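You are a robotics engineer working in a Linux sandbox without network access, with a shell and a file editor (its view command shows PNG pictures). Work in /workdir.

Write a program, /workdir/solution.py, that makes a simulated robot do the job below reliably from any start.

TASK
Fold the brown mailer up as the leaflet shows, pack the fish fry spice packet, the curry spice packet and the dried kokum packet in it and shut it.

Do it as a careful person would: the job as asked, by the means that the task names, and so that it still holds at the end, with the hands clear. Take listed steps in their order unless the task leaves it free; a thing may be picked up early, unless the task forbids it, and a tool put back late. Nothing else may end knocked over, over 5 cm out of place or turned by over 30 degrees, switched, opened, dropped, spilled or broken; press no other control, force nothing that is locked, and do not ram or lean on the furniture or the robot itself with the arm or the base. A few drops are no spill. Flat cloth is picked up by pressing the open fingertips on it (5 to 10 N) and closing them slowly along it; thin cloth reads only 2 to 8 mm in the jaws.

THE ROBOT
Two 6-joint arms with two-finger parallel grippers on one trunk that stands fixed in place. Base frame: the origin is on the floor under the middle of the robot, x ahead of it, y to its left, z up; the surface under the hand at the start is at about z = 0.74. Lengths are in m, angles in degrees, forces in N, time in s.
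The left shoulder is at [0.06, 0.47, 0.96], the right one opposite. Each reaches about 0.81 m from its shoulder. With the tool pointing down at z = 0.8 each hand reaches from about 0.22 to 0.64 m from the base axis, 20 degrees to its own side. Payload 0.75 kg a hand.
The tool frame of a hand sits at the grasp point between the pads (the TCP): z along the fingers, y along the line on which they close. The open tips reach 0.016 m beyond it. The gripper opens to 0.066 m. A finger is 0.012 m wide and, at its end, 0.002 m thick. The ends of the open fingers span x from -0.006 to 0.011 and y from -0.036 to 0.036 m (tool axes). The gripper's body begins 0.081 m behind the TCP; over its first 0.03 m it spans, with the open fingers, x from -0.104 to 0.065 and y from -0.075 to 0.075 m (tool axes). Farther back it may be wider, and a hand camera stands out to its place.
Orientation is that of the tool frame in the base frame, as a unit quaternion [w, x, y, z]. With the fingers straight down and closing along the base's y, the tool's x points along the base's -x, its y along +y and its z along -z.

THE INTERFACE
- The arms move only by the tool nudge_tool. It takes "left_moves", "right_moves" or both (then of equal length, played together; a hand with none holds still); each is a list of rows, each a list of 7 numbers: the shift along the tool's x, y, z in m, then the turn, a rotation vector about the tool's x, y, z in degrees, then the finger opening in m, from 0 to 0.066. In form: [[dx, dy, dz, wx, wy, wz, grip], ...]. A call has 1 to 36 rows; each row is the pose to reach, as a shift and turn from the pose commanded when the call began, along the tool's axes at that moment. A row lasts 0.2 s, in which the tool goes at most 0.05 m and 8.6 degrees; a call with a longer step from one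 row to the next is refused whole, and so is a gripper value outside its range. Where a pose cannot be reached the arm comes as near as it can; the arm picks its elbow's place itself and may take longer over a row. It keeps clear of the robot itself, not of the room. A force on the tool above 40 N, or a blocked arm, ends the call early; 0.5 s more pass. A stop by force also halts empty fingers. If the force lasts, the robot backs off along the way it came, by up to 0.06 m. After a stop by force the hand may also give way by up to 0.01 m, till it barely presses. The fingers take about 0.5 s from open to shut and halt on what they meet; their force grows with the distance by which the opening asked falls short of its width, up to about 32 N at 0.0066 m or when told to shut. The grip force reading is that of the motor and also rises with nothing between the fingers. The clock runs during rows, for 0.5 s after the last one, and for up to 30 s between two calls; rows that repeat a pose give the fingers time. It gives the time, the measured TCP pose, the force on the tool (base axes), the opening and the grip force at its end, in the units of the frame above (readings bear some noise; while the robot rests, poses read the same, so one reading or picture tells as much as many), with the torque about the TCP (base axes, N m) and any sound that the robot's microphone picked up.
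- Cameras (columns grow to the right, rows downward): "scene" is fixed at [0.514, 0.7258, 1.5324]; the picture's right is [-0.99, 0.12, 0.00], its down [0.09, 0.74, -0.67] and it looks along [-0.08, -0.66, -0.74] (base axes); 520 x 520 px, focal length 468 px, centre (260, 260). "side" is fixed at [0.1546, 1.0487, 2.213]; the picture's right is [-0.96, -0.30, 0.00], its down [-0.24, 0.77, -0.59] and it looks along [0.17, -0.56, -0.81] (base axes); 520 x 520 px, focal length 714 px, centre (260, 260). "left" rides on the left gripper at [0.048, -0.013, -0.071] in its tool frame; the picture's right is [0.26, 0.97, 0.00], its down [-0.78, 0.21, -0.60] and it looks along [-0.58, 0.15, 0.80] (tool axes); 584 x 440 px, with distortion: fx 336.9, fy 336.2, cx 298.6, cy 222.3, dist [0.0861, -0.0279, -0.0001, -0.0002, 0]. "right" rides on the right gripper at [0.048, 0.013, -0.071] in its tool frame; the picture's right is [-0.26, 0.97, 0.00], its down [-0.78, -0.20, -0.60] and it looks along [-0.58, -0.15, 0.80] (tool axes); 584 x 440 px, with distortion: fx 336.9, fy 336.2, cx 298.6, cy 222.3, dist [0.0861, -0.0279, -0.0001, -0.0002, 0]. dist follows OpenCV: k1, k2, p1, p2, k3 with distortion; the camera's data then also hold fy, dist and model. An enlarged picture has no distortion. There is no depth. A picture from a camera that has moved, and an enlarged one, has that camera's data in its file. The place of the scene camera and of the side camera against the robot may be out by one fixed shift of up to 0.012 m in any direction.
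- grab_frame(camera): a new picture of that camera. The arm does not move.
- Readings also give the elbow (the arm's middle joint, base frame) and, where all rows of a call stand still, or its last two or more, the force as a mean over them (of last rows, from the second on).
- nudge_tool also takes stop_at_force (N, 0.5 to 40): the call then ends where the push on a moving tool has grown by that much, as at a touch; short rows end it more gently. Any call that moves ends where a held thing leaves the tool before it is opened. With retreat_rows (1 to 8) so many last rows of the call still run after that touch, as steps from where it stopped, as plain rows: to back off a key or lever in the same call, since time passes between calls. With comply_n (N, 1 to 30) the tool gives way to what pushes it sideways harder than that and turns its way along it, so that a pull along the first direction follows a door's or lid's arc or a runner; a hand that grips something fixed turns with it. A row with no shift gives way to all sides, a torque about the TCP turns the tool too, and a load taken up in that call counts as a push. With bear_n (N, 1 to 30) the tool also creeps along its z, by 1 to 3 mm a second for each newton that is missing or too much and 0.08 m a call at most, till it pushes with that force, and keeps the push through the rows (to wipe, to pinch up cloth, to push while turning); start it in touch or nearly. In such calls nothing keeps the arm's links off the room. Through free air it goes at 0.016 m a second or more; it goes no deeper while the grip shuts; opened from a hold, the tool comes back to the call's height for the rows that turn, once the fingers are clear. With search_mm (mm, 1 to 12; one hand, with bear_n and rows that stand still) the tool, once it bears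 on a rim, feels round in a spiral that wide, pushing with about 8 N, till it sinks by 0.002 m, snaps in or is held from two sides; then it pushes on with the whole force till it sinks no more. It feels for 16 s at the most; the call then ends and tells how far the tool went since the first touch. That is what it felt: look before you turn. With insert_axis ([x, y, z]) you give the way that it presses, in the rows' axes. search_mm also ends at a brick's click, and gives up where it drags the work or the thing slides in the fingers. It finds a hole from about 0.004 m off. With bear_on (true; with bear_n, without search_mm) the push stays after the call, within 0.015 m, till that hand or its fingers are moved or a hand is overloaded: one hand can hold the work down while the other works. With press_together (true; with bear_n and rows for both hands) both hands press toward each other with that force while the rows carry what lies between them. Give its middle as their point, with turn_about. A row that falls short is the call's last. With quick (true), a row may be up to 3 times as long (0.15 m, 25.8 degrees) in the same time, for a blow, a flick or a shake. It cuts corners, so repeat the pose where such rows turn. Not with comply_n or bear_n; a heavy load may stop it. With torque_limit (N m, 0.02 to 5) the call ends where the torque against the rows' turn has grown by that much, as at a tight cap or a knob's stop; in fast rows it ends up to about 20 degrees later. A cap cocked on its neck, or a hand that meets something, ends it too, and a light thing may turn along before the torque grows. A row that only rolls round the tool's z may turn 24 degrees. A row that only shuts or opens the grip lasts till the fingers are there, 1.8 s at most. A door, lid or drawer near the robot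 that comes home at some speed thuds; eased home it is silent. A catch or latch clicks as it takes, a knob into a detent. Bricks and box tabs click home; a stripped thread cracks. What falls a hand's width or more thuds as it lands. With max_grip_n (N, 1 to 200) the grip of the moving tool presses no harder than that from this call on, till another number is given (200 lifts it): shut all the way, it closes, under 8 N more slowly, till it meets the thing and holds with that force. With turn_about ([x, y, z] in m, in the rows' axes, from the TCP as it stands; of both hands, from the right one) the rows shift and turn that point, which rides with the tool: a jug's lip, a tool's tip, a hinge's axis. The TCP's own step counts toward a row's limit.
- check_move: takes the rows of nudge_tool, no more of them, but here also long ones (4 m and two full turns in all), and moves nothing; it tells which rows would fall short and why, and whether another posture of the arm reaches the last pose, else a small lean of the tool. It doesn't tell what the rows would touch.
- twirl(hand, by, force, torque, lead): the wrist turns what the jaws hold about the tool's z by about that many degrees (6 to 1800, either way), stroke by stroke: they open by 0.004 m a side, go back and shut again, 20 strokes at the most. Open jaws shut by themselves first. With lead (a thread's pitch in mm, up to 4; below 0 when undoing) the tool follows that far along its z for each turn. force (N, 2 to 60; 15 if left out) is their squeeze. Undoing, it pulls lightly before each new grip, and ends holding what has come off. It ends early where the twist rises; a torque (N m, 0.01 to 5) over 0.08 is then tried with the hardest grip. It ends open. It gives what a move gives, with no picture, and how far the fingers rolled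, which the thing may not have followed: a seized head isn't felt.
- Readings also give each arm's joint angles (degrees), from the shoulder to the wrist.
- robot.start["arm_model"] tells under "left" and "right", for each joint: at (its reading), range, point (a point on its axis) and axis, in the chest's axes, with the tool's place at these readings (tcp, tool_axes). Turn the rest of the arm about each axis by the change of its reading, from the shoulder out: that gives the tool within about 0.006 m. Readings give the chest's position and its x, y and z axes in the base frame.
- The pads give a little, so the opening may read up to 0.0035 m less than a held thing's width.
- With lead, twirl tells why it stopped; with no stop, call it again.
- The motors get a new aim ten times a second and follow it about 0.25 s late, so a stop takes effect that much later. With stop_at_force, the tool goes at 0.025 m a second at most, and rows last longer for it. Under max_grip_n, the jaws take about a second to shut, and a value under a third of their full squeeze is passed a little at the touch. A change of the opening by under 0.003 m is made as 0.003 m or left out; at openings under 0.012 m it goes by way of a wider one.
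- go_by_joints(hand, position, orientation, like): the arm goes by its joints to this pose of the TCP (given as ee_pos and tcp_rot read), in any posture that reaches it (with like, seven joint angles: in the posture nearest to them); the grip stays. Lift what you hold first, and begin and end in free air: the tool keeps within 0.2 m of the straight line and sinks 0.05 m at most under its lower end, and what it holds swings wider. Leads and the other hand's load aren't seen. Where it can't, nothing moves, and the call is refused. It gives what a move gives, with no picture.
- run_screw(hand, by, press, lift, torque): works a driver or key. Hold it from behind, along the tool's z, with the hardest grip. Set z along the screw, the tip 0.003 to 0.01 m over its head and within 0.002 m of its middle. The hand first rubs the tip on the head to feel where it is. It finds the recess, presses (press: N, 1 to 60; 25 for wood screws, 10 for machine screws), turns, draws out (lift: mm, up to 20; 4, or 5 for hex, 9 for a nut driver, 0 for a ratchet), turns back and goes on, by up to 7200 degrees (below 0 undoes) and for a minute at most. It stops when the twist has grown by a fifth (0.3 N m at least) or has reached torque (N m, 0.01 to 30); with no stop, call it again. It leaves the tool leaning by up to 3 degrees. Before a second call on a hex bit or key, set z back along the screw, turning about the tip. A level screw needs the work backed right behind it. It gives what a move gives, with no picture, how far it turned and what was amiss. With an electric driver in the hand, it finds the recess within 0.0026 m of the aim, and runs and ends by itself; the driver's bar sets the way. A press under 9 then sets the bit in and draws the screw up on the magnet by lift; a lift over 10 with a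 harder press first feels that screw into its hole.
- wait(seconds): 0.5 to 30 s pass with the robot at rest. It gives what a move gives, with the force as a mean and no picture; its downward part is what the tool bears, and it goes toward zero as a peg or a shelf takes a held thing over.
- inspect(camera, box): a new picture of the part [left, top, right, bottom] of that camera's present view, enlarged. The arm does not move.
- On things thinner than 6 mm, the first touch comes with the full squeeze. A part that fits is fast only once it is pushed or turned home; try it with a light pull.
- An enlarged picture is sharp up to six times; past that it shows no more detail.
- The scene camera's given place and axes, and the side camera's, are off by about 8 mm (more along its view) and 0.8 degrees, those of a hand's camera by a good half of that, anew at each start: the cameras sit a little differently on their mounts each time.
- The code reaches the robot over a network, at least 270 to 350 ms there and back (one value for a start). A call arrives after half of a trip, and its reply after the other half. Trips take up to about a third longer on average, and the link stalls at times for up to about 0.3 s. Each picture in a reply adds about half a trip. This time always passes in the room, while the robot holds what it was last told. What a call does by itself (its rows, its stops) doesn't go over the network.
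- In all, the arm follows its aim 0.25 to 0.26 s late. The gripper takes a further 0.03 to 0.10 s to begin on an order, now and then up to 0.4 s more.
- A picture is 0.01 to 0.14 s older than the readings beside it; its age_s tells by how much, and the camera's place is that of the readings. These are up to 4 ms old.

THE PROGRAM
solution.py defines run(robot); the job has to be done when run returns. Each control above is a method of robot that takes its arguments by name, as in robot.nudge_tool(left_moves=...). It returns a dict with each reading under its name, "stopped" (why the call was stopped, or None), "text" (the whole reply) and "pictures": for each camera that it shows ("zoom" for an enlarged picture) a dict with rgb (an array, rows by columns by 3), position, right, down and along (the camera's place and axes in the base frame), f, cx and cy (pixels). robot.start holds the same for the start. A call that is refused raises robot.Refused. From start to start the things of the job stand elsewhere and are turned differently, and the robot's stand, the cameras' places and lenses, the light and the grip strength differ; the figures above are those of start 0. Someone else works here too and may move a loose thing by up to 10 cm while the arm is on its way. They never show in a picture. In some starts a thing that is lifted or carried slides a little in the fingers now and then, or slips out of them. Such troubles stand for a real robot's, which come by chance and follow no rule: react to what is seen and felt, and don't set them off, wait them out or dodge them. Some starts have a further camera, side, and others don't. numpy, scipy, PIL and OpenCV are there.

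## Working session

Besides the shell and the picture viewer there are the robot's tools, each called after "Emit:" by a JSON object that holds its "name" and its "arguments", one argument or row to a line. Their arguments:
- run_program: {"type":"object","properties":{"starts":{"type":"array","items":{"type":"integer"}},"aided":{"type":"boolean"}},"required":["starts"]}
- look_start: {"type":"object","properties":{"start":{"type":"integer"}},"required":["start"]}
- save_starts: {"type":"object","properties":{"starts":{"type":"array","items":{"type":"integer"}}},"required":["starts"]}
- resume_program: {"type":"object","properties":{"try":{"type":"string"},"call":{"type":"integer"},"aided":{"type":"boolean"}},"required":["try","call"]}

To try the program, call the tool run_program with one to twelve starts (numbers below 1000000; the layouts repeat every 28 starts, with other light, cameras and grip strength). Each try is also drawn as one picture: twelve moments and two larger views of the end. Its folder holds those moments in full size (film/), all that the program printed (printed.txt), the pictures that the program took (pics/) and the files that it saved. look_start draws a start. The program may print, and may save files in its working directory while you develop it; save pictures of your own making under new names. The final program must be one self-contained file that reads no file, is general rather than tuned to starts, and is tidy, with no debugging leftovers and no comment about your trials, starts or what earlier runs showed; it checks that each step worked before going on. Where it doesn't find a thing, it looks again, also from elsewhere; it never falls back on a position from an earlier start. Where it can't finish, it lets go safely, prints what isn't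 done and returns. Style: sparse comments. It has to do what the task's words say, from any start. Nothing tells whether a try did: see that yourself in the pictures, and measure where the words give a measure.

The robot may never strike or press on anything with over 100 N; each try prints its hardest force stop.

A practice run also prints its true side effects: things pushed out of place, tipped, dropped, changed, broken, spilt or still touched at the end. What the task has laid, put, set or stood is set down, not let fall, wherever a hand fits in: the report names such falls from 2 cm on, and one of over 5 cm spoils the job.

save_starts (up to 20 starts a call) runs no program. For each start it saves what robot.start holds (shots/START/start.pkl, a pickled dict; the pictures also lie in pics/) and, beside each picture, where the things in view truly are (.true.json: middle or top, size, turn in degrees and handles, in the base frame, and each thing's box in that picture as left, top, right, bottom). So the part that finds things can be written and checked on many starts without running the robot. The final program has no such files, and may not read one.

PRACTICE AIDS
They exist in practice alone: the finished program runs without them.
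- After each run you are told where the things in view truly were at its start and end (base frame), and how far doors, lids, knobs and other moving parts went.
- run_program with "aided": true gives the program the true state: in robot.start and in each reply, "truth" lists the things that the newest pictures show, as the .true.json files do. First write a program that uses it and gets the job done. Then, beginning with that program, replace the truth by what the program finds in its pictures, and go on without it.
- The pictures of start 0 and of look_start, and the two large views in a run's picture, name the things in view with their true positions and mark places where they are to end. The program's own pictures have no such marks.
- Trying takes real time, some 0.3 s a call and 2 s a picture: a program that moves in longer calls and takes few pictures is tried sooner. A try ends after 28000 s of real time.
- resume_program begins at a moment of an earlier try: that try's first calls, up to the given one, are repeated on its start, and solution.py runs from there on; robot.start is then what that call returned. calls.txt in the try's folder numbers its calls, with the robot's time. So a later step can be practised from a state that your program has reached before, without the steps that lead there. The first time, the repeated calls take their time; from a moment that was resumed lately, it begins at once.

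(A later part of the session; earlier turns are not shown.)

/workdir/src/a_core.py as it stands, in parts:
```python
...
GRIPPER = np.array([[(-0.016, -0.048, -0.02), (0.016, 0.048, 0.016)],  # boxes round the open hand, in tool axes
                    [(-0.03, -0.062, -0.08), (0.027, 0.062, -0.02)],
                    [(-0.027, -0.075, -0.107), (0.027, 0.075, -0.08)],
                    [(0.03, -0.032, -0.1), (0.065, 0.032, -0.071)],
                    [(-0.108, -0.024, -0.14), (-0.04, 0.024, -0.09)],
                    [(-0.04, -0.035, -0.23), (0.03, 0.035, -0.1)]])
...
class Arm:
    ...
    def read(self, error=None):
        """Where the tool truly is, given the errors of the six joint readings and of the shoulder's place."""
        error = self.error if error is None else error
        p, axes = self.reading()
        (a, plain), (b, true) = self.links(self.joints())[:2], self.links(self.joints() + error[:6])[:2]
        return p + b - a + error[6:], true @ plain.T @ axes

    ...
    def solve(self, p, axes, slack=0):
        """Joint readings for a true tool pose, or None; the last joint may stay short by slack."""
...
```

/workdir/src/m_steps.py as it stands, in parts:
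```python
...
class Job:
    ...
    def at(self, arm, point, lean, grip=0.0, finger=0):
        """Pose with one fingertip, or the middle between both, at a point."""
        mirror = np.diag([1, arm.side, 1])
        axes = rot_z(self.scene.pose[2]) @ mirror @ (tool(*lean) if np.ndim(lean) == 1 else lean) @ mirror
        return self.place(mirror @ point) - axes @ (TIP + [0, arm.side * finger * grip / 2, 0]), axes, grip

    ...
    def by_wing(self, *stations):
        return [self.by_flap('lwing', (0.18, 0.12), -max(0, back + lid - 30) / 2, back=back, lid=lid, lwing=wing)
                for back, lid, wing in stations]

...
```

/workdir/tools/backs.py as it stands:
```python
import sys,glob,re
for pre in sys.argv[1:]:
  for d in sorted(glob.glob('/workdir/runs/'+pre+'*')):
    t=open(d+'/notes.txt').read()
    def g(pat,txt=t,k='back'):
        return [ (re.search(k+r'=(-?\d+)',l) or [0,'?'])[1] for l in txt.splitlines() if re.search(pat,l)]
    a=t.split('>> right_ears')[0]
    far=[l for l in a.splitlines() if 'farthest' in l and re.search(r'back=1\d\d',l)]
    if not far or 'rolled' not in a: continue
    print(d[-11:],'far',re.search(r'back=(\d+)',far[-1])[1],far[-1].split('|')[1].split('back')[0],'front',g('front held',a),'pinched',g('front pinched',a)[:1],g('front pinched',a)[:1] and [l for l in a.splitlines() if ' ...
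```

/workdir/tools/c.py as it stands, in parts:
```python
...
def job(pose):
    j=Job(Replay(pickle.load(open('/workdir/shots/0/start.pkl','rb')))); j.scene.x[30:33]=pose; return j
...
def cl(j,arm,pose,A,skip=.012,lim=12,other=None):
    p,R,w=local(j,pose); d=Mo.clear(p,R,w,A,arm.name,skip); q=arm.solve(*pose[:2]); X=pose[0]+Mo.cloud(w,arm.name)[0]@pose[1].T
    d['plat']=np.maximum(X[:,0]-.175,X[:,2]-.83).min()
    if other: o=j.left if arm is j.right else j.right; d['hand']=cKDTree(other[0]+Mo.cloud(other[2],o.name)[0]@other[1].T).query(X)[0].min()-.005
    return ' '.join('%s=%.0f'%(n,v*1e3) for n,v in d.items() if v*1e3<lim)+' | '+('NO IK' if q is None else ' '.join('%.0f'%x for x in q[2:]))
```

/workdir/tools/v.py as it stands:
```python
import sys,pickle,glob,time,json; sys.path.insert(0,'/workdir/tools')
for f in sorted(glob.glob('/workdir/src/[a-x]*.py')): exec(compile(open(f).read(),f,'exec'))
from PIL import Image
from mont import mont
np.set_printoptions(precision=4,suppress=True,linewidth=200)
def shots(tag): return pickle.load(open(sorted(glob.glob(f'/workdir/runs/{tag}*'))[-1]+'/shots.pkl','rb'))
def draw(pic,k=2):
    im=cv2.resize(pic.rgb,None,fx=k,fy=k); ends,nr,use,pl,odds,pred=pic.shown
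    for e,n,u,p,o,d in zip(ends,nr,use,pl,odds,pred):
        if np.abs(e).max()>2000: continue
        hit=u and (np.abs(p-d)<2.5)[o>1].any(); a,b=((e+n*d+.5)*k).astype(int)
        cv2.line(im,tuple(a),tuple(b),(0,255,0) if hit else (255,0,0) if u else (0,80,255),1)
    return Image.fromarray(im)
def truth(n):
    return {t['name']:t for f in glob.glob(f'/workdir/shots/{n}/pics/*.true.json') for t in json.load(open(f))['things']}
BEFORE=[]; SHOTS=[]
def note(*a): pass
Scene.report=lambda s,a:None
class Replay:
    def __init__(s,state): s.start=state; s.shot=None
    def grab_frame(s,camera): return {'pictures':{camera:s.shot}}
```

```bash
cd /workdir; python3 tools/backs.py 091 089 088 087 086 085 084 2>/dev/null | cut -c1-200 | awk '{print}' | sort -k3 -n | head -30; ls runs | awk -F_ '{print $1}' | uniq -c | tail -20
```

```text
91_start124 far 148  377 236 -1 0/0  front ['78'] pinched ['74']  379 233 0 -6/0 ear ['81'] roll ['81'] press ['81', '81']
91_start108 far 149  394 238 -1 -3/0  front ['77'] pinched ['75']  405 230 0 -9/0 ear ['82'] roll ['80'] press ['80', '81', '81']
/091_start8 far 150  380 243 -1 -1/0  front ['77'] pinched ['76']  393 236 0 -7/1 ear ['83'] roll ['82'] press ['82']
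91_start120 far 150  382 241 -1 -1/0  front ['79'] pinched ['76']  383 238 0 -6/0 ear ['83'] roll ['82'] press ['82', '83']
091_start23 far 151  389 241 -1 -2/0  front ['78'] pinched ['77']  405 238 0 -10/ ear ['?'] roll ['83'] press ['88']
091_start25 far 151  394 235 -1 -3/0  front ['78'] pinched ['77']  403 229 0 -9/0 ear ['83'] roll ['83'] press ['87']
91_start107 far 151  389 242 -1 -3/0  front ['79'] pinched ['78']  399 240 0 -9/0 ear ['83'] roll ['83'] press ['88']
91_start114 far 151  393 236 -1 -3/0  front ['77'] pinched ['76']  400 231 0 -6/0 ear ['83'] roll ['83'] press ['83', '87']
91_start119 far 151  387 239 -1 -2/0  front ['78'] pinched ['76']  392 231 0 -7/1 ear ['83'] roll ['82'] press ['87']
91_start121 far 151  389 235 -1 1/0  front ['78'] pinched ['76']  399 230 0 -5/0 ear ['83'] roll ['82'] press ['82']
91_start122 far 151  395 235 -1 -4/0  front ['79'] pinched ['77']  404 228 0 -10/ ear ['83'] roll ['81'] press ['82']
91_start123 far 151  382 236 -1 -1/0  front ['78'] pinched ['77']  393 230 0 -7/0 ear ['83'] roll ['81'] press ['82']
      1 074
      1 075
      1 076
      1 077
      1 078
     12 079
     10 080
      1 081
      4 082
      1 083
      1 084
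      1 085
      1 086
     12 087
     12 088
     12 089
     10 090
     12 091
      1 092
     12 093
```

```bash
cd /workdir; cat tools/c.py; cat > /tmp/t1.py <<'E'
exec(open('/workdir/tools/c.py').read())
j=job((0.385,0.235,-2))
for s in [(40,0,22),(92,-12,10),(132,-48,0),(140,-46,-15),(151,-61,-19),(158,-68,-10),(168,-74,-12)]:
    p,ax,g=j.by_wing(s)[0]
    low=[min((p+ax@np.array(c))[2] for c in product(*b.T)) for b in GRIPPER]
    print(s,p.round(3),'z',ax[:,2].round(2),'x',ax[:,0].round(2),(np.array(low)-0.74).round(3),j.left.solve(p,ax))
E
python3 /tmp/t1.py
```

```text
# clearances of designed poses, in the mailer's frame
exec(open('/workdir/tools/v.py').read())
import model as Mo, b as Bb
from scipy.spatial import cKDTree
def job(pose):
    j=Job(Replay(pickle.load(open('/workdir/shots/0/start.pkl','rb')))); j.scene.x[30:33]=pose; return j
def local(j,pose): R=rot_z(-j.scene.pose[2]); return R@(pose[0]-j.place([0,0,0])),R@pose[1],pose[2]
def cl(j,arm,pose,A,skip=.012,lim=12,other=None):
    p,R,w=local(j,pose); d=Mo.clear(p,R,w,A,arm.name,skip); q=arm.solve(*pose[:2]); X=pose[0]+Mo.cloud(w,arm.name)[0]@pose[1].T
    d['plat']=np.maximum(X[:,0]-.175,X[:,2]-.83).min()
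    if other: o=j.left if arm is j.right else j.right; d['hand']=cKDTree(other[0]+Mo.cloud(other[2],o.name)[0]@other[1].T).query(X)[0].min()-.005
    return ' '.join('%s=%.0f'%(n,v*1e3) for n,v in d.items() if v*1e3<lim)+' | '+('NO IK' if q is None else ' '.join('%.0f'%x for x in q[2:]))
(40, 0, 22) [0.532 0.362 0.839] z [ 0.14 -0.93 -0.34] x [-0.78  0.11 -0.62] [0.05  0.045 0.057 0.061 0.138 0.09 ] [ -9.9524  44.3551  94.2657  75.5289  75.9927 -87.973 ]
(92, -12, 10) [0.443 0.366 0.88 ] z [ 0.05 -0.89 -0.44] x [-0.21  0.42 -0.88] [0.11  0.114 0.138 0.108 0.211 0.151] [ -11.2869   27.0195  113.6218   66.902    74.7396 -128.3943]
(132, -48, 0) [0.399 0.368 0.861] z [-0.08 -0.89 -0.45] x [-0.08  0.46 -0.89] [0.094 0.099 0.125 0.092 0.194 0.135] [ -11.9479   27.6467  117.8608   61.12     77.0309 -139.5107]
(140, -46, -15) [0.39  0.366 0.855] z [-0.21 -0.81 -0.54] x [ 0.21  0.5  -0.84] [0.09  0.099 0.131 0.097 0.196 0.142] [  -8.8158   27.2893  114.3933   52.1775   77.254  -148.8975]
(151, -61, -19) [0.39  0.365 0.843] z [-0.31 -0.81 -0.5 ] x [ 0.18  0.47 -0.87] [0.081 0.089 0.119 0.082 0.182 0.127] [  -8.2159   32.7227  109.6485   49.7424   82.0731 -147.4514]
(158, -68, -10) [0.38  0.367 0.834] z [-0.18 -0.85 -0.5 ] x [ 0.1   0.49 -0.87] [0.073 0.081 0.111 0.074 0.174 0.118] [ -10.5363   30.2935  117.7412   55.6685   75.6134 -149.6813]
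(168, -74, -12) [0.373 0.367 0.823] z [-0.17 -0.82 -0.54] x [ 0.19  0.51 -0.84] [0.058 0.067 0.099 0.065 0.164 0.11 ] [ -10.0256   29.7989  120.0818   55.4624   71.7608 -155.2159]
```

```bash
cd /workdir; python3 - <<'E'
import pickle,glob,re
C=pickle.load(open('runs/093_start133/log.pkl','rb'))
for t in C[67]['truth']:
    if any(k in t['name'] for k in('back wall','lid','back ear')): print(t)
E
grep -h farthest runs/0[6-9]*/notes.txt | grep -oE 'back=1[0-9][0-9].*lid=-?[0-9]+' | sed -E 's/ (front|lbe|lfe)=[-0-9]+//g' | sort | uniq -c | sort -k2 | tail -60
```

```text
{'name': 'brown mailer left lid wing', 'centre': [0.376, 0.356, 0.826], 'handles': [[0.385, 0.384, 0.834]], 'moves': 'turns', 'axis': [0.0, 0.0, 1.0], 'pivot': [0.367, 0.331, 0.825], 'now': -19.2, 'shut_open': [90.0, 0.0]}
{'name': 'brown mailer left back ear', 'centre': [0.408, 0.356, 0.772], 'handles': [[0.417, 0.368, 0.781]], 'moves': 'turns', 'axis': [-0.88, -0.01, 0.48], 'pivot': [0.399, 0.339, 0.759], 'now': -44.4, 'shut_open': [90.0, 0.0]}
{'name': 'brown mailer right back ear', 'centre': [0.41, 0.121, 0.771], 'handles': [[0.418, 0.108, 0.778]], 'moves': 'turns', 'axis': [0.88, 0.01, -0.48], 'pivot': [0.401, 0.139, 0.759], 'now': -38.1, 'shut_open': [90.0, 0.0]}
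{'name': 'brown mailer right lid wing', 'centre': [0.38, 0.122, 0.826], 'handles': [[0.392, 0.095, 0.834]], 'moves': 'turns', 'axis': [0.0, 0.0, -1.0], 'pivot': [0.37, 0.147, 0.825], 'now': -22.5, 'shut_open': [90.0, 0.0]}
{'name': 'brown mailer back wall', 'centre': [0.4, 0.239, 0.759], 'moves': 'turns', 'axis': [0.01, -1.0, 0.0], 'pivot': [0.433, 0.24, 0.741], 'now': 151.2, 'shut_open': [90.0, 0.0]}
{'name': 'brown mailer lid', 'centre': [0.368, 0.239, 0.827], 'moves': 'turns', 'axis': [0.01, -1.0, 0.0], 'pivot': [0.369, 0.239, 0.777], 'now': -61.1, 'shut_open': [90.0, 0.0]}
      1 back=140 lid=-46
      1 back=143 lid=-56
      1 back=145 lid=-59
      1 back=146 lid=-54
      1 back=146 lid=-56
      1 back=147 lid=-56
      2 back=147 lid=-57
      2 back=147 lid=-62
      1 back=148 lid=-56
      1 back=148 lid=-57
      1 back=148 lid=-58
      1 back=148 lid=-59
      2 back=148 lid=-62
      3 back=148 lid=-63
      2 back=149 lid=-58
      1 back=149 lid=-59
      2 back=149 lid=-60
      1 back=149 lid=-61
      1 back=149 lid=-63
      1 back=149 lid=-65
      2 back=150 lid=-59
      5 back=150 lid=-60
     14 back=150 lid=-61
     11 back=150 lid=-62
      4 back=150 lid=-63
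      4 back=150 lid=-64
      1 back=150 lid=-66
      7 back=151 lid=-60
     25 back=151 lid=-61
     11 back=151 lid=-62
      1 back=151 lid=-63
      1 back=151 lid=-64
      2 back=151 lid=-65
      1 back=151 lid=-68
      1 back=152 lid=-62
```

```bash
cd /workdir; cat > /tmp/t1.py <<'E'
exec(open('/workdir/tools/c.py').read())
j=job((0.39,0.235,-2))
for pt,lean in [((-0.028,0.06,0.003),(-62,45,0)),((-0.04,0.06,0.003),(-62,45,0)),((-0.04,0.06,0.003),(-55,50,0)),((-0.04,0.05,0.003),(-50,50,0)),((-0.04,0.07,0.003),(-55,50,0)),((-0.04,0.07,0.003),(-45,50,0))]:
  print(pt,lean)
  R=j.at(j.right,pt,lean)
  for b,l in [(151,-61),(150,-55),(150,-50),(150,-45),(150,-40)]:
    A=dict(back=b,lid=l,rwing=-15,lwing=-15,rbe=-10,lbe=-10)
    L=j.by_wing((b,l,-12))[0]
    print('  ',b,l,cl(j,j.right,R,A,lim=25,other=L),'|| L',cl(j,j.left,L,A,lim=0))
E
python3 /tmp/t1.py
```

```text
(-0.028, 0.06, 0.003) (-62, 45, 0)
   151 -61 base=4 front=10 back=7 lid=2 tuck=-1 rfe=18 rbe=13 rout=17 rwing=-1 table=7 | 53 -15 18 19 || L lwing=-1 | 114 54 78 -147
   150 -55 base=4 front=10 back=8 lid=-1 tuck=0 rfe=18 rbe=14 rout=17 rwing=-1 table=7 | 53 -15 18 19 || L lwing=-1 | 118 55 73 -152
   150 -50 base=4 front=10 back=8 lid=-1 tuck=-1 rfe=18 rbe=14 rout=17 rwing=-1 table=7 | 53 -15 18 19 || L lwing=-1 | 122 56 69 -157
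   150 -45 base=4 front=10 back=8 lid=-1 tuck=-0 rfe=18 rbe=14 rout=17 rwing=-1 table=7 | 53 -15 18 19 || L lwing=-1 | 127 58 64 -162
   150 -40 base=4 front=10 back=8 lid=-1 tuck=-1 rfe=18 rbe=14 rout=17 rwing=-1 table=7 | 53 -15 18 19 || L lwing=-1 | 132 61 59 -168
(-0.04, 0.06, 0.003) (-62, 45, 0)
   151 -61 base=4 front=4 back=19 lid=13 tuck=5 rfe=17 rbe=24 rout=17 rwing=-1 table=7 | 55 -18 17 23 || L lwing=-1 | 114 54 78 -147
   150 -55 base=4 front=4 back=20 lid=5 tuck=-1 rfe=17 rbe=24 rout=17 rwing=-1 table=7 | 55 -18 17 23 || L lwing=-1 | 118 55 73 -152
   150 -50 base=4 front=4 back=20 lid=-0 tuck=-0 rfe=17 rbe=24 rout=17 rwing=-1 table=7 | 55 -18 17 23 || L lwing=-1 | 122 56 69 -157
   150 -45 base=4 front=4 back=20 lid=2 tuck=-0 rfe=17 rbe=24 rout=17 rwing=-0 table=7 | 55 -18 17 23 || L lwing=-1 | 127 58 64 -162
   150 -40 base=4 front=4 back=20 lid=0 tuck=0 rfe=17 rbe=24 rout=17 rwing=-1 table=7 | 55 -18 17 23 || L lwing=-1 | 132 61 59 -168
(-0.04, 0.06, 0.003) (-55, 50, 0)
   151 -61 base=3 front=3 back=22 lid=21 tuck=13 rfe=8 rbe=24 rout=14 rwing=11 table=6 | 59 -54 16 64 || L lwing=-1 | 114 54 78 -147
   150 -55 base=3 front=3 back=23 lid=13 tuck=4 rfe=8 rbe=25 rout=14 rwing=8 table=6 | 59 -54 16 64 || L lwing=-1 | 118 55 73 -152
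   150 -50 base=3 front=3 back=23 lid=6 tuck=-1 rfe=8 rbe=25 rout=14 rwing=4 table=6 | 59 -54 16 64 || L lwing=-1 | 122 56 69 -157
   150 -45 base=3 front=3 back=23 lid=3 tuck=-1 rfe=8 rbe=25 rout=14 rwing=-0 table=6 | 59 -54 16 64 || L lwing=-1 | 127 58 64 -162
   150 -40 base=3 front=3 back=23 lid=7 tuck=-1 rfe=8 rbe=25 rout=14 rwing=-1 table=6 | 59 -54 16 64 || L lwing=-1 | 132 61 59 -168
(-0.04, 0.05, 0.003) (-50, 50, 0)
   151 -61 base=3 front=3 back=24 lid=23 tuck=15 rfe=8 rout=19 rwing=17 table=6 | 51 -52 23 65 || L lwing=-1 | 114 54 78 -147
   150 -55 base=3 front=3 back=24 lid=16 tuck=6 rfe=8 rout=19 rwing=14 table=6 | 51 -52 23 65 || L lwing=-1 | 118 55 73 -152
   150 -50 base=3 front=3 back=24 lid=9 tuck=-1 rfe=8 rout=19 rwing=9 table=6 | 51 -52 23 65 || L lwing=-1 | 122 56 69 -157
   150 -45 base=3 front=3 back=24 lid=2 tuck=-1 rfe=8 rout=19 rwing=5 table=6 | 51 -52 23 65 || L lwing=-1 | 127 58 64 -162
   150 -40 base=3 front=3 back=24 lid=-0 tuck=-1 rfe=8 rout=19 rwing=1 table=6 | 51 -52 23 65 || L lwing=-1 | 132 61 59 -168
(-0.04, 0.07, 0.003) (-55, 50, 0)
   151 -61 base=3 front=3 back=22 lid=21 tuck=14 rfe=10 rbe=23 rout=10 rwing=14 table=6 | 63 -61 14 71 || L lwing=-1 | 114 54 78 -147
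   150 -55 base=3 front=3 back=23 lid=14 tuck=5 rfe=10 rbe=24 rout=10 rwing=11 table=6 | 63 -61 14 71 || L lwing=-1 | 118 55 73 -152
   150 -50 base=3 front=3 back=23 lid=9 tuck=-0 rfe=10 rbe=24 rout=10 rwing=8 table=6 | 63 -61 14 71 || L lwing=-1 | 122 56 69 -157
   150 -45 base=3 front=3 back=23 lid=9 tuck=-1 rfe=10 rbe=24 rout=10 rwing=6 table=6 | 63 -61 14 71 || L lwing=-1 | 127 58 64 -162
   150 -40 base=3 front=3 back=23 lid=15 tuck=-1 rfe=10 rbe=24 rout=10 rwing=3 table=6 | 63 -61 14 71 || L lwing=-1 | 132 61 59 -168
(-0.04, 0.07, 0.003) (-45, 50, 0)
   151 -61 base=3 front=3 back=25 lid=24 tuck=18 rfe=9 rout=11 table=6 plat=23 | 58 -62 25 79 || L lwing=-1 | 114 54 78 -147
   150 -55 base=3 front=3 lid=18 tuck=9 rfe=9 rout=11 rwing=23 table=6 plat=23 | 58 -62 25 79 || L lwing=-1 | 118 55 73 -152
   150 -50 base=3 front=3 lid=12 tuck=1 rfe=9 rout=11 rwing=19 table=6 plat=23 | 58 -62 25 79 || L lwing=-1 | 122 56 69 -157
   150 -45 base=3 front=3 lid=9 tuck=0 rfe=9 rout=11 rwing=15 table=6 plat=23 | 58 -62 25 79 || L lwing=-1 | 127 58 64 -162
   150 -40 base=3 front=3 lid=12 tuck=-1 rfe=9 rout=11 rwing=11 table=6 plat=23 | 58 -62 25 79 || L lwing=-1 | 132 61 59 -168
```

```bash
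cd /workdir; grep -B8 -A3 -E 'stopped|force' runs/093_start126/log.txt | cut -c1-250 | head -40; echo; grep -B12 -A3 -E 'stopped|force' runs/093_start130/log.txt | cut -c1-300 | head -50
```

```text
49 89s l [280 396 935] [-2  0 -1] F [ 2  0 -1] w65.8  | 321 227 -1 2/0 back=42
## 50 look l 104/112/114 6 -0 -0.1 back=42(42) lwing=10?
51 92s l [361 442 850] [0 0 1] F [-2  0 -1] w0.0  | 321 227 -1 2/0 lwing=19
51 92s r [335   7 848] [ 3 -2 -1] F [ 2  4 -2] w0.0  | 321 227 -1 2/0 lwing=19
52 94s l [360 442 768] [-1 -1  1] F [1 1 1] w0.0  | 321 227 -1 2/0 lwing=19
52 94s r [335   8 770] [ 2 -1  1] F [0 0 2] w0.0  | 321 227 -1 2/0 lwing=19
53 95s l [359 442 760] [-2 -1  1] F [-3  0 17] w0.0  | 321 227 0 2/0 lwing=19
53 95s r [333   6 761] [ 1 -4  0] F [-1 -3 18] w0.0  | 321 227 0 2/0 lwing=19
54 99s l [417 446 758] [-52   1  -3] F [1 0 3] w0.0 stopped in row 16 (left hand): the force on the tool passed its limit at 40 N (the readings are from after the stop); the commanded pose is now the measured one stopped in row 16 (left hand): the fo
54 99s r [365  12 761] [-12  -7   0] F [ 0 -1  4] w0.0 stopped in row 16 (left hand): the force on the tool passed its limit at 40 N (the readings are from after the stop); the commanded pose is now the measured one stopped in row 16 (left hand): the
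## TROUBLE a move was cut short [('back_wall', 1079), ('set_back', 1061), ('bring', 968), ('slide', 953), ('play', 306)]
## 55 99s >> trouble1
56 101s l [416 446 758] [0 0 0] F [ 2  1 -3] w0.0  | 349 236 0 2/0 lwing=19

334 657s r [280  99 757] [  0 -11 -13] F [-2 -4  4] w0.0  | 339 121 -1 3/0 back=90 front=91 lfe=90 lin=88 ltop=91 lwing=-3 rbe=90 rfe=90 rin=86 rout=90 rtop=93
335 658s l [278 268 923] [-2  1 -2] F [ 0 -2  0] w65.9  | 339 121 -1 3/0 back=90 front=91 lfe=90 lin=88 ltop=91 lwing=-3 rbe=90 rfe=90 rin=86 rout=90 rtop=93
## 336 look l 90/m77 -4 -1 1.6 front=90(91) back=90(90) lid=-3 tuck=74 lfe=90(90) lbe=90 lout=92 ltop=90(91) lin=91(88) lwing=-1(-3) rfe=89(90) rbe=89(90) rout=91(90) rtop=89(93) rin=89(86) rwing=-7
## hold off [ -9. -11. -64.]
337 661s r [284 101 808] [4 2 0] F [ 0  0 -2] w0.0  | 343 122 -1 4/0 back=90 front=91 lfe=90 lid=-2 lin=88 ltop=91 lwing=-3 rfe=90 rin=86 rout=90 rtop=93
338 662s r [293 119 916] [5 8 5] F [ 0  1 -3] w0.0  | 343 122 -1 4/0 back=90 front=91 lfe=90 lid=-2 lin=88 lout=90 ltop=91 lwing=-3 rtop=93 rwing=-11 tuck=76
## jump right True [5. 8. 5.]
339 663s r [291 112 916] [3 1 5] F [ 2  7 -1] w0.0  | 343 122 -1 4/0 front=91 lfe=90 lid=-2 lin=88 lout=90 ltop=91 lwing=-3 rfe=90 rtop=93 rwing=-11 tuck=76
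340 665s r [290 109 833] [ 2 -2  1] F [0 0 1] w0.0  | 343 122 -1 4/0 back=90 front=91 lfe=90 lid=-2 lin=88 ltop=91 rfe=90 rin=86 rout=90 rtop=93 tuck=76
341 666s r [284 101 803] [ -4 -11 -21] F [ 0 -1  0] w0.0  | 343 122 -1 4/0 back=90 front=91 lfe=90 lid=-2 lin=88 ltop=91 rbe=90 rfe=90 rin=86 rout=90 rtop=93
342 668s r [285  98 780] [ -3 -13 -23] F [-1  0  2] w0.0  | 344 122 -1 4/0 back=90 front=91 lfe=90 lin=89 ltop=91 lwing=-3 rbe=90 rfe=90 rin=87 rout=90 rtop=93
343 669s r [286  98 758] [ -2 -13 -22] F [-1 -3  2] w0.0  | 345 122 -1 4/0 back=90 front=91 lfe=90 lin=89 ltop=91 lwing=-3 rbe=90 rfe=90 rin=87 rout=90 rtop=93
344 670s r [286 103 757] [-2 -8 -1] F [ 0 -1  1] w0.0 stopped in row 2 (right hand): the force on the tool passed its limit at 40 N (the readings are from after the stop); the commanded pose is now the measured one stopped in row 2 (right hand): the force on the tool passed its limit at 40 N (the re
## TROUBLE a move was cut short [('left_wing', 1662), ('fold_wing', 1649), ('hold', 906), ('press', 894), ('go', 311), ('play', 306)]
## 345 670s >> trouble1
346 672s l [276 269 921] [0 0 0] F [ 2 -3 -1] w65.9  | 346 123 -1 4/0 back=90 front=91 lfe=90 lin=89 lout=90 lwing=-3 rbe=90 rfe=90 rin=87 rout=90 rtop=93
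```

```bash
cd /workdir; cut -c1-260 runs/093_start135/notes.txt | sed -n '/>> pack/,$p' | head -90; grep inside runs/093_start131/notes.txt
```

```text
233 462s >> pack
235 look r 136 4 0 0.4 front=90(90) back=90(89) lid=-32(-31) lfe=90 lbe=89 lout=90 ltop=91(95) lin=90 rfe=90(90) rbe=90(90) rout=89(90) rtop=90(94) rin=90(86) rwing=-9(-9)?
glance  fish 0.88 19 -0 -4 6[-16.  32.] curr 0.90 3 0 -5 1 drie 0.95 1 8 -14 1
glance  fish 0.97 6 0 -3 1 curr 0.46 74 28 -39 53 drie 0.00 
243 down [ 0.5 -1.6 -1.1] | 323 114 0 2/0 lbe=90 lfe=90 lin=85 lout=90 ltop=95 lwing=-3 rbe=90 rfe=90 rout=90 rwing=-9
244 gripped 55.4 | 323 114 0 2/0 lbe=90 lfe=90 lin=85 lout=90 ltop=95 lwing=-3 rbe=90 rfe=90 rout=90 rwing=-9
246 look l 152/m134 4 2 0.8 front=90 back=89 lid=-30 tuck=-5 lfe=89(90) lbe=89(90) lout=90(90) ltop=91(95) lin=90(85) lwing=1(-3) rfe=90 rbe=89(90) rout=89(90) rtop=91(94) rin=90(86) rwing=-11(-9)
249 laid [-1.8 -0.6 -0.8] w 55.4 | 323 114 -1 2/0 back=89 front=90 lbe=90 lfe=90 lid=-31 lin=85 lout=90 ltop=95 rbe=90 rin=86 rout=90 rtop=94
253 look r 138 3 -1 0.6 front=90(89) back=89(89) lid=-31(-31) lfe=90 lbe=89 lout=90 ltop=91(94) lin=90 rfe=90(90) rbe=89(90) rout=89(90) rtop=91(93) rin=90(86) rwing=-12(-9)?
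inside fish fry 0.958531995906863 4 -1 2 1 in box [-4.  5. 11.] yaw 90 tilt 0
glance  curr 0.96 3 -0 1 1 drie 0.82 -0 1 1 0
259 down [-0.2  0.1 -1.1] | 323 114 -1 2/0 lbe=90 lfe=90 lin=86 lout=90 ltop=94 lwing=-3 rbe=90 rin=86 rout=90 rtop=93 rwing=-9
260 gripped 55.4 | 323 114 -1 2/0 lbe=90 lfe=90 lin=86 lout=90 ltop=94 lwing=-3 rbe=90 rin=86 rout=90 rtop=93 rwing=-9
262 look l 150/m132 4 -1 0.9 front=90 back=89 lid=-30 tuck=-3 lfe=89(90) lbe=89(90) lout=90(90) ltop=91(94) lin=90(86) lwing=-4(-3) rfe=90 rbe=89(90) rout=89(90) rtop=91(93) rin=90(86) rwing=-10(-9)
266 laid [-1.3  0.1  1.2] w 55.4 | 323 114 -1 2/0 back=89 front=89 lbe=90 lfe=90 lid=-31 lin=86 lout=90 ltop=94 rbe=90 rin=86 rout=90 rtop=93
270 look r 132 4 -1 0.1 front=90(89) back=89(89) lid=-31(-31) lfe=89 lbe=89 lout=90 ltop=91(93) lin=90 rfe=90(90) rbe=89(90) rout=89(90) rtop=91(93) rin=90(87) rwing=-12(-9)?
inside curry 0.9472476725482498 3 -5 9 1 in box [-1. -4. 27.] yaw 90 tilt 0
glance  drie 0.95 4 -0 3 1
276 down [-0.7  1.1 -1. ] | 321 113 -1 2/0 back=89 front=89 lid=-31 ltop=93 lwing=-3 rbe=90 rfe=90 rin=87 rout=90 rtop=93 rwing=-9
277 gripped 55.4 | 321 113 -1 2/0 back=89 front=89 lid=-31 ltop=93 lwing=-3 rbe=90 rfe=90 rin=87 rout=90 rtop=93 rwing=-9
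jump right False [-1.  1. 10.]
282 look r 134/m123 4 -1 -0.1 front=90(89) back=89(89) lid=-31(-31) tuck=3(0)? lfe=89 lbe=89 lout=90 ltop=91(93) lin=90 rfe=89(90) rbe=89(90) rout=89(90) rtop=91(93) rin=90(87) rwing=-14(-9)?
inside dried kokum 0  in box [ -28. -192.   12.] yaw 8 tilt 0
glance  drie 0.98 1 1 -1 1
glance  drie 0.95 3 0 3 1
291 down [-1.2  1.3 -1.2] | 321 113 -1 2/0 back=89 front=89 lfe=90 lid=-31 ltop=93 lwing=-3 rbe=90 rin=87 rout=90 rtop=93 rwing=-9
292 gripped 55.4 | 321 113 -1 2/0 back=89 front=89 lfe=90 lid=-31 ltop=93 lwing=-3 rbe=90 rin=87 rout=90 rtop=93 rwing=-9
294 look l 138/m116 3 1 0.3 front=90(89) back=89(89) lid=-30(-31) tuck=-4 lfe=89(90) lbe=89 lout=90 ltop=91(93) lin=90 lwing=-3(-3) rfe=90 rbe=89(90) rout=89(90) rtop=91(93) rin=91(87) rwing=-8(-9)
297 laid [-0.6  2.2  4.9] w 55.4 | 321 113 -1 2/0 back=89 front=89 lbe=89 lfe=89 lid=-31 lin=86 lout=90 ltop=93 rbe=89 rin=87 rout=90 rtop=93
301 look r 131 3 0 0.5 front=90(89) back=89(89) lid=-33(-31) tuck=-3(0)? lfe=89 lbe=89 lout=90 ltop=91(93) lin=90(86) rfe=90(90) rbe=89(90) rout=89(90) rtop=91(93) rin=91(87) rwing=-9(-9)?
inside dried kokum 0.9620637095603234 4 1 2 1 in box [-3.  6. 43.] yaw 90 tilt 0
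302 576s >> fold_tuck
308 look l 105/m79 3 -1 0.4 front=90(89) back=89(89) lid=-30(-31) tuck=-3(0) lfe=89 lbe=89 lout=90 ltop=91(93) lin=90 lwing=-1(-3) rfe=90(89) rbe=89(89) rout=89(90) rtop=91(95) rin=91(84) rwing=-8(-9)
hold off [ 2. -1.  8.]
311 pinched 2.0 | 320 112 0 2/0 back=89 front=89 lid=-31 ltop=93 lwing=-3 rbe=90 rfe=90 rin=84 rout=90 rtop=95 rwing=-9
313 farthest w 2.0 | 320 112 1 2/1 lid=10 lin=86 lout=90 ltop=93 lwing=-11 rbe=90 rfe=90 rin=85 rout=90 rtop=95 rwing=-9 tuck=131
318 look l 11/83/97/87/m-15/m24/m47/m42 1 1 1.3 front=90(89) back=89(90) lid=-1(-3) tuck=72(76) lfe=89 lbe=89 lout=90 ltop=91(93) lin=90 lwing=5(3) rfe=90(90) rbe=89(90) rout=89(90) rtop=91(95) rin=90(84) rwing=-5(-9)
318 614s >> left_wing
326 look l 74/m57 1 1 1.3 front=90(91) back=89(90) lid=-1(-3) tuck=73 lfe=89(90) lbe=89 lout=90(90) ltop=91(93) lin=90(87) lwing=5(3) rfe=90(90) rbe=89 rout=89(90) rtop=91(95) rin=90(85) rwing=-6
hold off [-9. -1. -5.]
jump left False [3. 3. 5.]
330 flap pinched 0.0 | 341 68 -1 19/0 back=91 front=91 lbe=90 lfe=90 lin=87 lout=90 ltop=92 lwing=3 rfe=90 tuck=75
331 flap free | 347 79 -1 29/0 back=91 front=91 lbe=90 lfe=90 lin=87 lout=90 ltop=92 lwing=3 rfe=90 tuck=75
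339 look l -36/-20/-22/m122/m99/m93 3 0 0.6 front=90 back=89 tuck=73(75) lfe=89(90) lbe=89(90) lout=90(90) ltop=92(92) lin=90(87) lwing=5(3) rfe=90(90) rbe=89 rout=89 rtop=91(94) rin=91 rwing=-8
346 look l 83/m74 0 1 0.8 front=90(91) back=89(91) tuck=73 lfe=89(90) lbe=89 lout=90(90) ltop=92(92) lin=90(87) lwing=3 rfe=90(90) rbe=89 rout=89(90) rtop=91(94) rin=91(85) rwing=-8
hold off [-6. -2. -3.]
349 flap pinched 4.0 | 348 82 0 30/0 front=91 lbe=90 lfe=90 lid=3 lin=87 lout=90 ltop=92 lwing=172 rfe=90 rtop=94 tuck=75
350 flap free | 349 82 -1 30/0 back=91 front=91 lfe=90 lid=-2 lin=88 ltop=92 lwing=93 rfe=90 rin=85 rout=90 rtop=94
352 685s >> right_wing
359 look r 104/m92 3 -3 0.9 front=90(91) back=89(91) lid=3(-2) tuck=70(75) lfe=89(90) lbe=89 lout=90(90) ltop=92(92) lin=90(88) lwing=88(93) rfe=90 rbe=89 rout=90(90) rtop=91(94) rin=91(86) rwing=-7
hold off [-2.  4.  7.]
jump right False [ 3. -1.  8.]
363 flap pinched 4.0 | 348 83 0 30/0 back=91 front=90 lfe=90 lid=5 lin=88 ltop=92 rbe=90 rin=86 rout=90 rtop=94 rwing=172 tuck=75
364 flap free | 348 83 -1 30/0 back=91 front=90 lfe=90 lin=88 lout=90 ltop=92 lwing=93 rin=86 rtop=94 rwing=93 tuck=75
368 716s >> shut
370 look l 109/m91 4 -2 -0.2 front=90(90) back=89(91) lid=3(-1) tuck=68(75) lfe=89(90) lbe=89(90) lout=90(90) ltop=92(92) lin=90(88) lwing=94(93) rfe=90 rbe=89 rout=90 rtop=91 rin=91 rwing=91(93)
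372 astride | 347 84 -1 30/0 back=91 front=90 lbe=90 lfe=90 lin=88 lout=90 ltop=92 lwing=93 rtop=94 rwing=93 tuck=75
373 tuck in | 347 84 -1 30/0 back=91 front=90 lbe=90 lfe=90 lid=35 lin=88 lout=90 ltop=92 lwing=93 rtop=93 rwing=93 tuck=114
374 ((50, 116, 0.036, 0.038), array([-0.002, -0.003,  0.002])) | 347 84 -1 30/0 back=91 front=90 lbe=90 lfe=90 lid=46 lin=88 lout=90 ltop=92 lwing=93 rtop=93 rwing=93 tuck=116
375 ((66, 111, 0.036, 0.035), array([-0.002, -0.002,  0.001])) | 347 85 -1 30/0 back=91 front=90 lbe=90 lfe=90 lid=62 lin=88 lout=90 ltop=92 lwing=93 rtop=93 rwing=93 tuck=113
376 ((73, -12), array([0.005, 0.004, 0.002])) | 347 85 -1 30/0 back=91 front=89 lbe=90 lfe=90 lid=65 lin=88 lout=90 ltop=91 lwing=93 rtop=93 rwing=93 tuck=107
377 ((82, 0), array([0.003, 0.004, 0.002])) | 347 85 -1 30/0 back=91 front=89 lbe=90 lfe=90 lid=76 lin=88 lout=90 ltop=91 lwing=93 rtop=93 rwing=93 tuck=102
378 ((91, 8), array([0.003, 0.002, 0.001])) | 346 85 -1 30/0 back=91 front=89 lbe=90 lfe=90 lid=87 lin=88 lout=90 ltop=91 lwing=93 rtop=93 rwing=93 tuck=93
379 pressed 1 | 345 86 -1 30/0 back=91 front=89 lbe=90 lfe=90 lid=92 lin=88 lout=90 ltop=91 lwing=93 rtop=93 rwing=93 tuck=88
380 left | 344 87 -1 30/0 back=91 front=89 lbe=90 lfe=90 lid=91 lin=88 lout=90 ltop=91 lwing=93 rtop=93 rwing=93 tuck=88
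382 look l -11/-9/19/36/m-19/m-21/m14/m29 6 -2 -0.1 front=90(89) back=89(91) lid=94(91) tuck=90(88)? lfe=89(90) lbe=89(90) lout=90(90) ltop=92(91) lin=90(88) lwing=92(93)? rfe=90 rbe=89 rout=90 rtop=91(93) rin=90 rwing=92?
388 754s >> end
END 344 87 -1 30/0 lbe=90 lfe=90 lin=88 lout=90 ltop=91 lwing=93 rbe=90 rin=86 rout=90 rtop=93 rwing=93
inside fish fry 0.9595189060339988 4 2 3 1 in box [-4. 12. 11.] yaw 89 tilt 0
inside curry 0  in box [  53. -389.   12.] yaw 151 tilt 0
inside curry 0.9444481859478646 4 -2 8 -1 in box [-2.  0. 27.] yaw 91 tilt 0
inside dried kokum 0.9601803309809152 4 -0 6 0 in box [-1. -5. 43.] yaw 90 tilt 0
```

```bash
cd /workdir; cat tools/wings.py; cat > tools/wholds.py <<'E'
import sys,glob,re
for pre in sys.argv[1:]:
  for d in sorted(glob.glob('/workdir/runs/'+pre+'*')):
    try: t=open(d+'/notes.txt').read()
    except: continue
    if '>> left_wing' not in t: continue
    a=t[t.index('>> left_wing'):].split('>> shut')[0].split('\n')
    out=[]
    for i,l in enumerate(a):
        if l.startswith('hold off'):
            m=re.search(r'look (\w) \S+ (\S+ \S+ \S+)',a[i-1]); out.append(('L' if m[1]=='r' else 'R')+l[8:].replace('.','')+' e('+m[2]+')')
        if 'flap free' in l: out.append('box '+' '.join(l.split('|')[1].split()[:4])+' ;')
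    print(d[-12:],*out)
E
python3 tools/wholds.py 093 091 088 087; sed -n '/^32[0-9] /p;/^33[0-1] /p' runs/093_start135/log.txt | cut -c1-130;  sed -n '/^32[5-9] /p;/^33[0-4] /p' runs/093_start130/log.txt | cut -c1-130
```

```text
import sys,glob,re
for pre in sys.argv[1:]:
  for d in sorted(glob.glob('/workdir/runs/'+pre+'*')):
    t=open(d+'/log.txt').read()
    if '>> right_wing' not in t: continue
    o=[]
    for a,b,h in(('left_wing','right_wing','r'),('right_wing','shut','l')):
        pre_,s=t.split('>> '+a)[0],t.split('>> '+a)[1].split('>> '+b)[0]
        k=s.split('flap pinched')[0].splitlines()
        hold=[l for l in (pre_.splitlines()+k) if re.match(r'\d+ \d+s '+h,l)][-1]
        yaws=[m[1] for l in s.splitlines() if re.match(r'\d+ \d+s',l) for m in [re.search(r'\| \S+ \S+ \S+ (\S+)/',l)] if m]
        o.append('%s F%s e%s yaw %s→%s n%d'%(a,re.search(r'F \[(.*?)\]',hold)[1],re.search(r'\] \[(.*?)\] F',hold)[1],yaws[0] if yaws else '',yaws[-1] if yaws else '',s.count('flap pinched')))
    print(d[-11:],*o,sep=' | ')
093_start126 R [-3  2  4] e(8 -1 -0.4) box 322 110 -1 3/0 ; L [-2  4  5] e(10 1 0.0) box 321 107 0 3/0 ;
093_start128 R [-2 -1  5] e(-4 1 -0.1) box 333 111 -1 3/0 ; L [-4  3  4] e(-0 0 -0.1) box 331 109 0 3/0 ;
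093_start129 R [-2 -1  3] e(-0 2 0.1) box 328 111 -1 2/0 ; L [ 2  8 -0] e(0 -0 1.3) box 326 108 0 2/0 ;
093_start130 R [-13 -14 -40] e(2 -1 -0.4) R [ -9 -11 -64] e(-4 -1 1.6) R [-1 -3  0] e(1 -1 0.4) R [-10  -3  -7] e(1 -1 0.1) box 328 115 -1 3/0 ; L [-5  2  0] e(0 -7 -0.3) box 327 114 -1 1/0 ;
093_start131 R [ 2 -0  4] e(4 4 1.6) box 320 108 -1 1/0 ; L [-3  5  5] e(6 2 0.0) box 319 107 0 2/0 ;
093_start132 R [-3 -1  3] e(1 1 1.0) box 326 110 -1 2/0 ; L [1 3 4] e(-5 -4 -0.9) box 325 108 -1 2/0 ;
093_start133 R [-1 -7  5] e(1 4 -0.3) box 326 112 -1 2/0 ; L [-1 11  4] e(3 -2 -0.4) box 325 110 -1 2/0 ;
093_start134 R [-1 -0  1] e(4 3 1.1) box 324 112 -1 2/0 ; L [-3  3  5] e(7 1 0.9) box 324 112 -1 2/0 ;
093_start135 R [-9 -1 -5] e(1 1 1.3) box 347 79 -1 29/0 ; R [-6 -2 -3] e(0 1 0.8) box 349 82 -1 30/0 ; L [-2  4  7] e(3 -3 0.9) box 348 83 -1 30/0 ;
093_start136 R [-2 -2  5] e(0 0 0.4) box 325 112 -1 1/0 ; L [0 3 7] e(1 -3 0.1) box 323 112 0 1/0 ;
091_start107 R [-5 -1  3] e(5 -1 0.8) box 319 111 -1 1/0 ; L [-4 -0  3] e(6 0 0.9) box 319 112 0 1/0 ;
091_start108 R [-11  -8 -20] e(0 -3 -0.1) R [ -1 -10  12] e(-1 -1 1.3) box 322 117 -1 3/0 ; L [-2  2  8] e(1 -2 0.0) box 321 117 0 3/0 ;
091_start114 R [-5 -1  4] e(3 3 2.0) box 324 111 -1 2/0 ; L [1 6 5] e(1 -1 0.0) box 322 109 0 3/1 ;
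091_start119 R [-1 -0  4] e(4 2 1.4) box 325 111 -1 2/0 ; L [-1  4  6] e(5 -2 -0.5) box 323 110 0 1/0 ;
091_start120 R [-1  0  6] e(6 -2 0.1) box 321 115 -1 3/0 ; L [-1  4  4] e(8 -3 0.1) box 320 113 0 3/0 ;
091_start121 R [-0 -5  3] e(-6 7 -0.7) box 329 109 -1 2/0 ; L [ 2 13  8] e(-9 -2 -0.1) L [-6  2 -2] e(-9 -3 -0.2) box 329 140 -1 5/0 ; L [-4  0  3] e(-3 0 -0.2) box 329 141 -1 5/0 ;
091_start122 R [-2 -3  1] e(-6 3 1.8) box 327 111 -1 4/0 ; L [-7  5  1] e(-3 -3 0.3) box 331 127 -1 9/0 ; L [0 3 1] e(-2 -3 -0.4) box 330 127 -1 8/0 ;
091_start123 R [-2 -1  6] e(3 2 0.3) box 321 110 -1 2/0 ; L [-2  3  4] e(2 -1 0.2) box 320 109 -1 2/0 ;
091_start124 R [ 2 -1  3] e(10 4 1.0) box 315 108 -1 5/0 ; L [-2  6  6] e(14 2 1.0) box 313 108 0 5/0 ;
/091_start23 R [-4  1  4] e(3 -3 0.8) box 323 112 -1 1/0 ; L [-3  2  3] e(5 -1 0.5) box 321 111 0 1/0 ;
/091_start25 R [-0  5  2] e(-1 5 1.8) box 327 107 -1 3/0 ; L [-3  2 10] e(1 2 0.2) box 325 107 -1 2/0 ;
s/091_start8 R [-3 -1  6] e(6 -1 0.9) box 319 110 -1 2/0 ; L [2 5 5] e(5 -6 -0.2) box 319 110 -1 2/0 ;
/088_start13 R [-0 -3  5] e(-2 4 0.9) box 332 110 -1 4/0 ; L [-1  7  5] e(-1 1 0.8) box 330 107 -1 4/0 ;
/088_start38 R [-4 -1  2] e(-1 4 1.0) box 328 109 -1 1/0 ; L [-0  5  2] e(1 1 0.2) box 326 107 0 2/0 ;
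/088_start53 R [-10   1  -3] e(2 5 1.6) box 328 105 -1 2/0 ; L [-4  1  4] e(1 1 0.8) box 326 108 -1 0/0 ;
s/088_start6 R [-7  0 -3] e(-7 -0 0.7) box 330 110 -1 1/0 ; L [-3  2  3] e(-6 -4 -1.0) box 330 110 -1 1/0 ;
/088_start60 R [-3  1  4] e(6 -1 1.0) box 323 113 -1 3/0 ; L [1 5 6] e(3 -3 -0.3) box 322 112 -1 3/0 ;
/088_start61 R [-7 -0 -0] e(1 7 1.5) box 324 109 -1 0/0 ; L [-7  1  4] e(6 5 1.4) box 324 109 -1 0/0 ;
/088_start62 R [ 0 -2  4] e(-7 -1 -0.0) box 333 112 -1 3/0 ; L [1 7 4] e(-6 -8 -1.2) box 331 110 -1 3/0 ;
/088_start63 R [-1 -3  2] e(8 7 -0.6) box 321 108 -1 3/0 ; L [-1 11  7] e(12 3 0.6) box 319 106 -1 4/0 ;
/088_start64 R [-1  1  2] e(7 -2 0.8) box 318 114 -1 2/0 ; L [-1  3  4] e(9 -4 1.0) box 318 114 0 2/0 ;
/088_start65 R [-9 -1 -4] e(-5 3 0.8) box 332 110 -1 3/0 ; L [-3  6  6] e(-6 -3 -0.2) box 332 110 -1 3/0 ;
/088_start66 R [-1 -2  2] e(-2 3 0.5) box 328 108 -1 1/0 ; L [0 5 5] e(-3 -0 0.5) box 327 106 -1 1/0 ;
/088_start67 R [-3 -0  1] e(2 8 -0.7) box 332 105 -1 3/0 ; L [-1  6  6] e(3 3 0.0) box 330 105 0 3/0 ;
/087_start13 R [ 0 -2  4] e(-1 4 1.2) box 328 112 -1 3/0 ; L [1 6 4] e(-3 0 0.3) box 328 110 -1 3/0 ;
/087_start31 R [-7  2 -1] e(1 2 1.1) box 327 114 -1 3/0 ; L [-3  4  2] e(2 -1 0.9) box 327 114 -1 3/0 ;
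/087_start36 R [-8  0 -2] e(5 -2 1.0) box 323 111 -1 1/0 ; L [-5  1  4] e(8 -3 0.6) box 323 111 -1 1/0 ;
/087_start37 R [-3 -5  3] e(-5 6 0.6) box 330 108 -1 0/0 ; L [-2  5  4] e(-3 3 0.2) box 329 108 0 1/0 ;
/087_start38 R [ 0 -1  1] e(-1 4 0.4) box 328 109 -1 1/0 ; L [-0  2  1] e(-0 5 0.7) box 301 123 -1 -12/0 ; L [ 0 -2  1] e(-3 3 0.2) box 300 123 -1 -14/0 ;
/087_start43 R [-7  0 -2] e(-3 5 1.5) box 331 108 -1 2/0 ; L [-9 -1  6] e(1 4 1.7) box 331 124 -1 7/0 ; L [-3 -2  1] e(2 3 1.7) box 331 126 -1 6/0 ;
/087_start48 R [-3  2  5] e(2 3 0.9) box 326 106 -1 2/0 ; L [1 4 5] e(1 4 0.3) box 296 113 -1 -14/0 ; L [ 0 -2  1] e(0 3 0.2) box 296 113 0 -14/0 ;
/087_start53 R [-2  1  5] e(1 5 2.0) box 329 98 -1 5/0 ; L [-2  5  9] e(2 5 1.0) box 300 109 -1 -12/0 ; L [-3 -3  4] e(4 4 1.1) box 300 110 0 -12/0 ;
320 622s r [257 -63 904] [-1  2  0] F [ 2  3 -2] w0.0  | 320 111 -1 1/0 lfe=90 lin=86 lout=90 ltop=93 lwing=3 rbe=90 rfe=90 rin=85
321 623s r [272 106 913] [-3  0  1] F [-2 -4 -1] w0.0  | 320 111 -1 1/0 back=90 front=89 lfe=90 lid=-3 lin=86 ltop=93 lwing=3 rfe=
322 625s r [271 107 832] [-3  1  0] F [0 0 1] w0.0  | 320 111 -1 1/0 back=90 front=89 lfe=90 lid=-3 lin=86 lout=90 ltop=93 rfe=90 
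323 626s r [266 104 817] [-8 -2 -7] F [-1 -1 12] w0.0  | 320 111 -1 1/0 back=90 front=91 lfe=90 lid=-3 lin=87 lout=90 ltop=93 lwin
324 627s r [266 104 816] [-9 -2 -1] F [-4 -7 18] w0.0  | 321 111 -1 1/0 back=90 front=91 lfe=90 lid=-3 lin=87 lout=90 ltop=93 lwin
325 629s l [281 266 926] [4 0 2] F [1 0 1] w66.0  | 321 111 -1 1/0 back=90 front=91 lfe=90 lid=-3 lin=87 lout=90 ltop=93 lwing=3 r
327 632s l [408 305 901] [3 3 5] F [-2  1  0] w0.0  | 326 111 -1 2/0 back=90 front=91 lfe=90 lin=87 lout=90 ltop=92 lwing=3 rbe=90
328 633s l [407 303 899] [2 1 3] F [-1  0  1] w0.0  | 326 111 -1 2/0 back=90 front=91 lfe=90 lin=87 lout=90 ltop=92 lwing=3 rbe=90
329 637s l [370 200 875] [3 2 0] F [-2  2  1] w43.6  | 341 68 0 18/0 back=91 front=91 lbe=90 lfe=90 lid=6 lin=87 lout=90 ltop=92 l
330 639s l [370 200 875] [ 2 -1  0] F [0 0 1] w0.0  | 341 68 -1 19/0 back=91 front=91 lbe=90 lfe=90 lin=87 lout=90 ltop=92 lwing=3
331 642s l [357 269 892] [-1 -1 -2] F [ 4 -1 -3] w65.7  | 347 79 -1 29/0 back=91 front=91 lbe=90 lfe=90 lin=87 lout=90 ltop=92 lwi
325 645s r [267  95 781] [ -8 -12   0] F [ 0 -1  2] w0.0  | 326 119 -1 4/0 back=90 front=91 lfe=90 lin=88 lout=90 ltop=92 rbe=90 r
326 647s l [272 260 924] [-1  1 -1] F [0 0 2] w65.9  | 326 119 -1 4/0 back=90 front=91 lfe=90 lin=88 ltop=92 lwing=-3 rbe=90 rfe=9
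328 649s r [269  90 776] [  2  -5 -15] F [2 6 1] w0.0  | 328 119 -1 4/0 back=90 front=91 lfe=90 lin=88 ltop=92 lwing=-3 rbe=90 rfe
329 650s r [270  98 793] [2 2 2] F [ 0  0 -2] w0.0  | 329 119 -1 4/0 back=90 front=91 lfe=90 lin=88 ltop=92 lwing=-3 rbe=90 rfe=90
330 652s r [284 115 836] [4 5 4] F [ 0  0 -2] w0.0  | 334 122 -1 2/0 back=90 front=91 lfe=90 lid=-2 lin=88 ltop=92 lwing=-3 rfe=90
331 653s r [276 100 807] [ -3 -10 -18] F [0 1 1] w0.0  | 335 121 -1 3/0 back=90 front=91 lfe=90 lid=-2 lin=88 lwing=-3 rbe=90 rfe=
332 654s r [278  99 788] [ -2 -11 -19] F [0 0 2] w0.0  | 337 121 -1 3/0 back=90 front=91 lfe=90 lin=88 ltop=91 lwing=-3 rbe=90 rfe
333 656s r [279  99 770] [ -1 -11 -17] F [-1 -2  1] w0.0  | 339 121 -1 3/0 back=90 front=91 lfe=90 lin=88 ltop=91 lwing=-3 rbe=90 
334 657s r [280  99 757] [  0 -11 -13] F [-2 -4  4] w0.0  | 339 121 -1 3/0 back=90 front=91 lfe=90 lin=88 ltop=91 lwing=-3 rbe=90 
```

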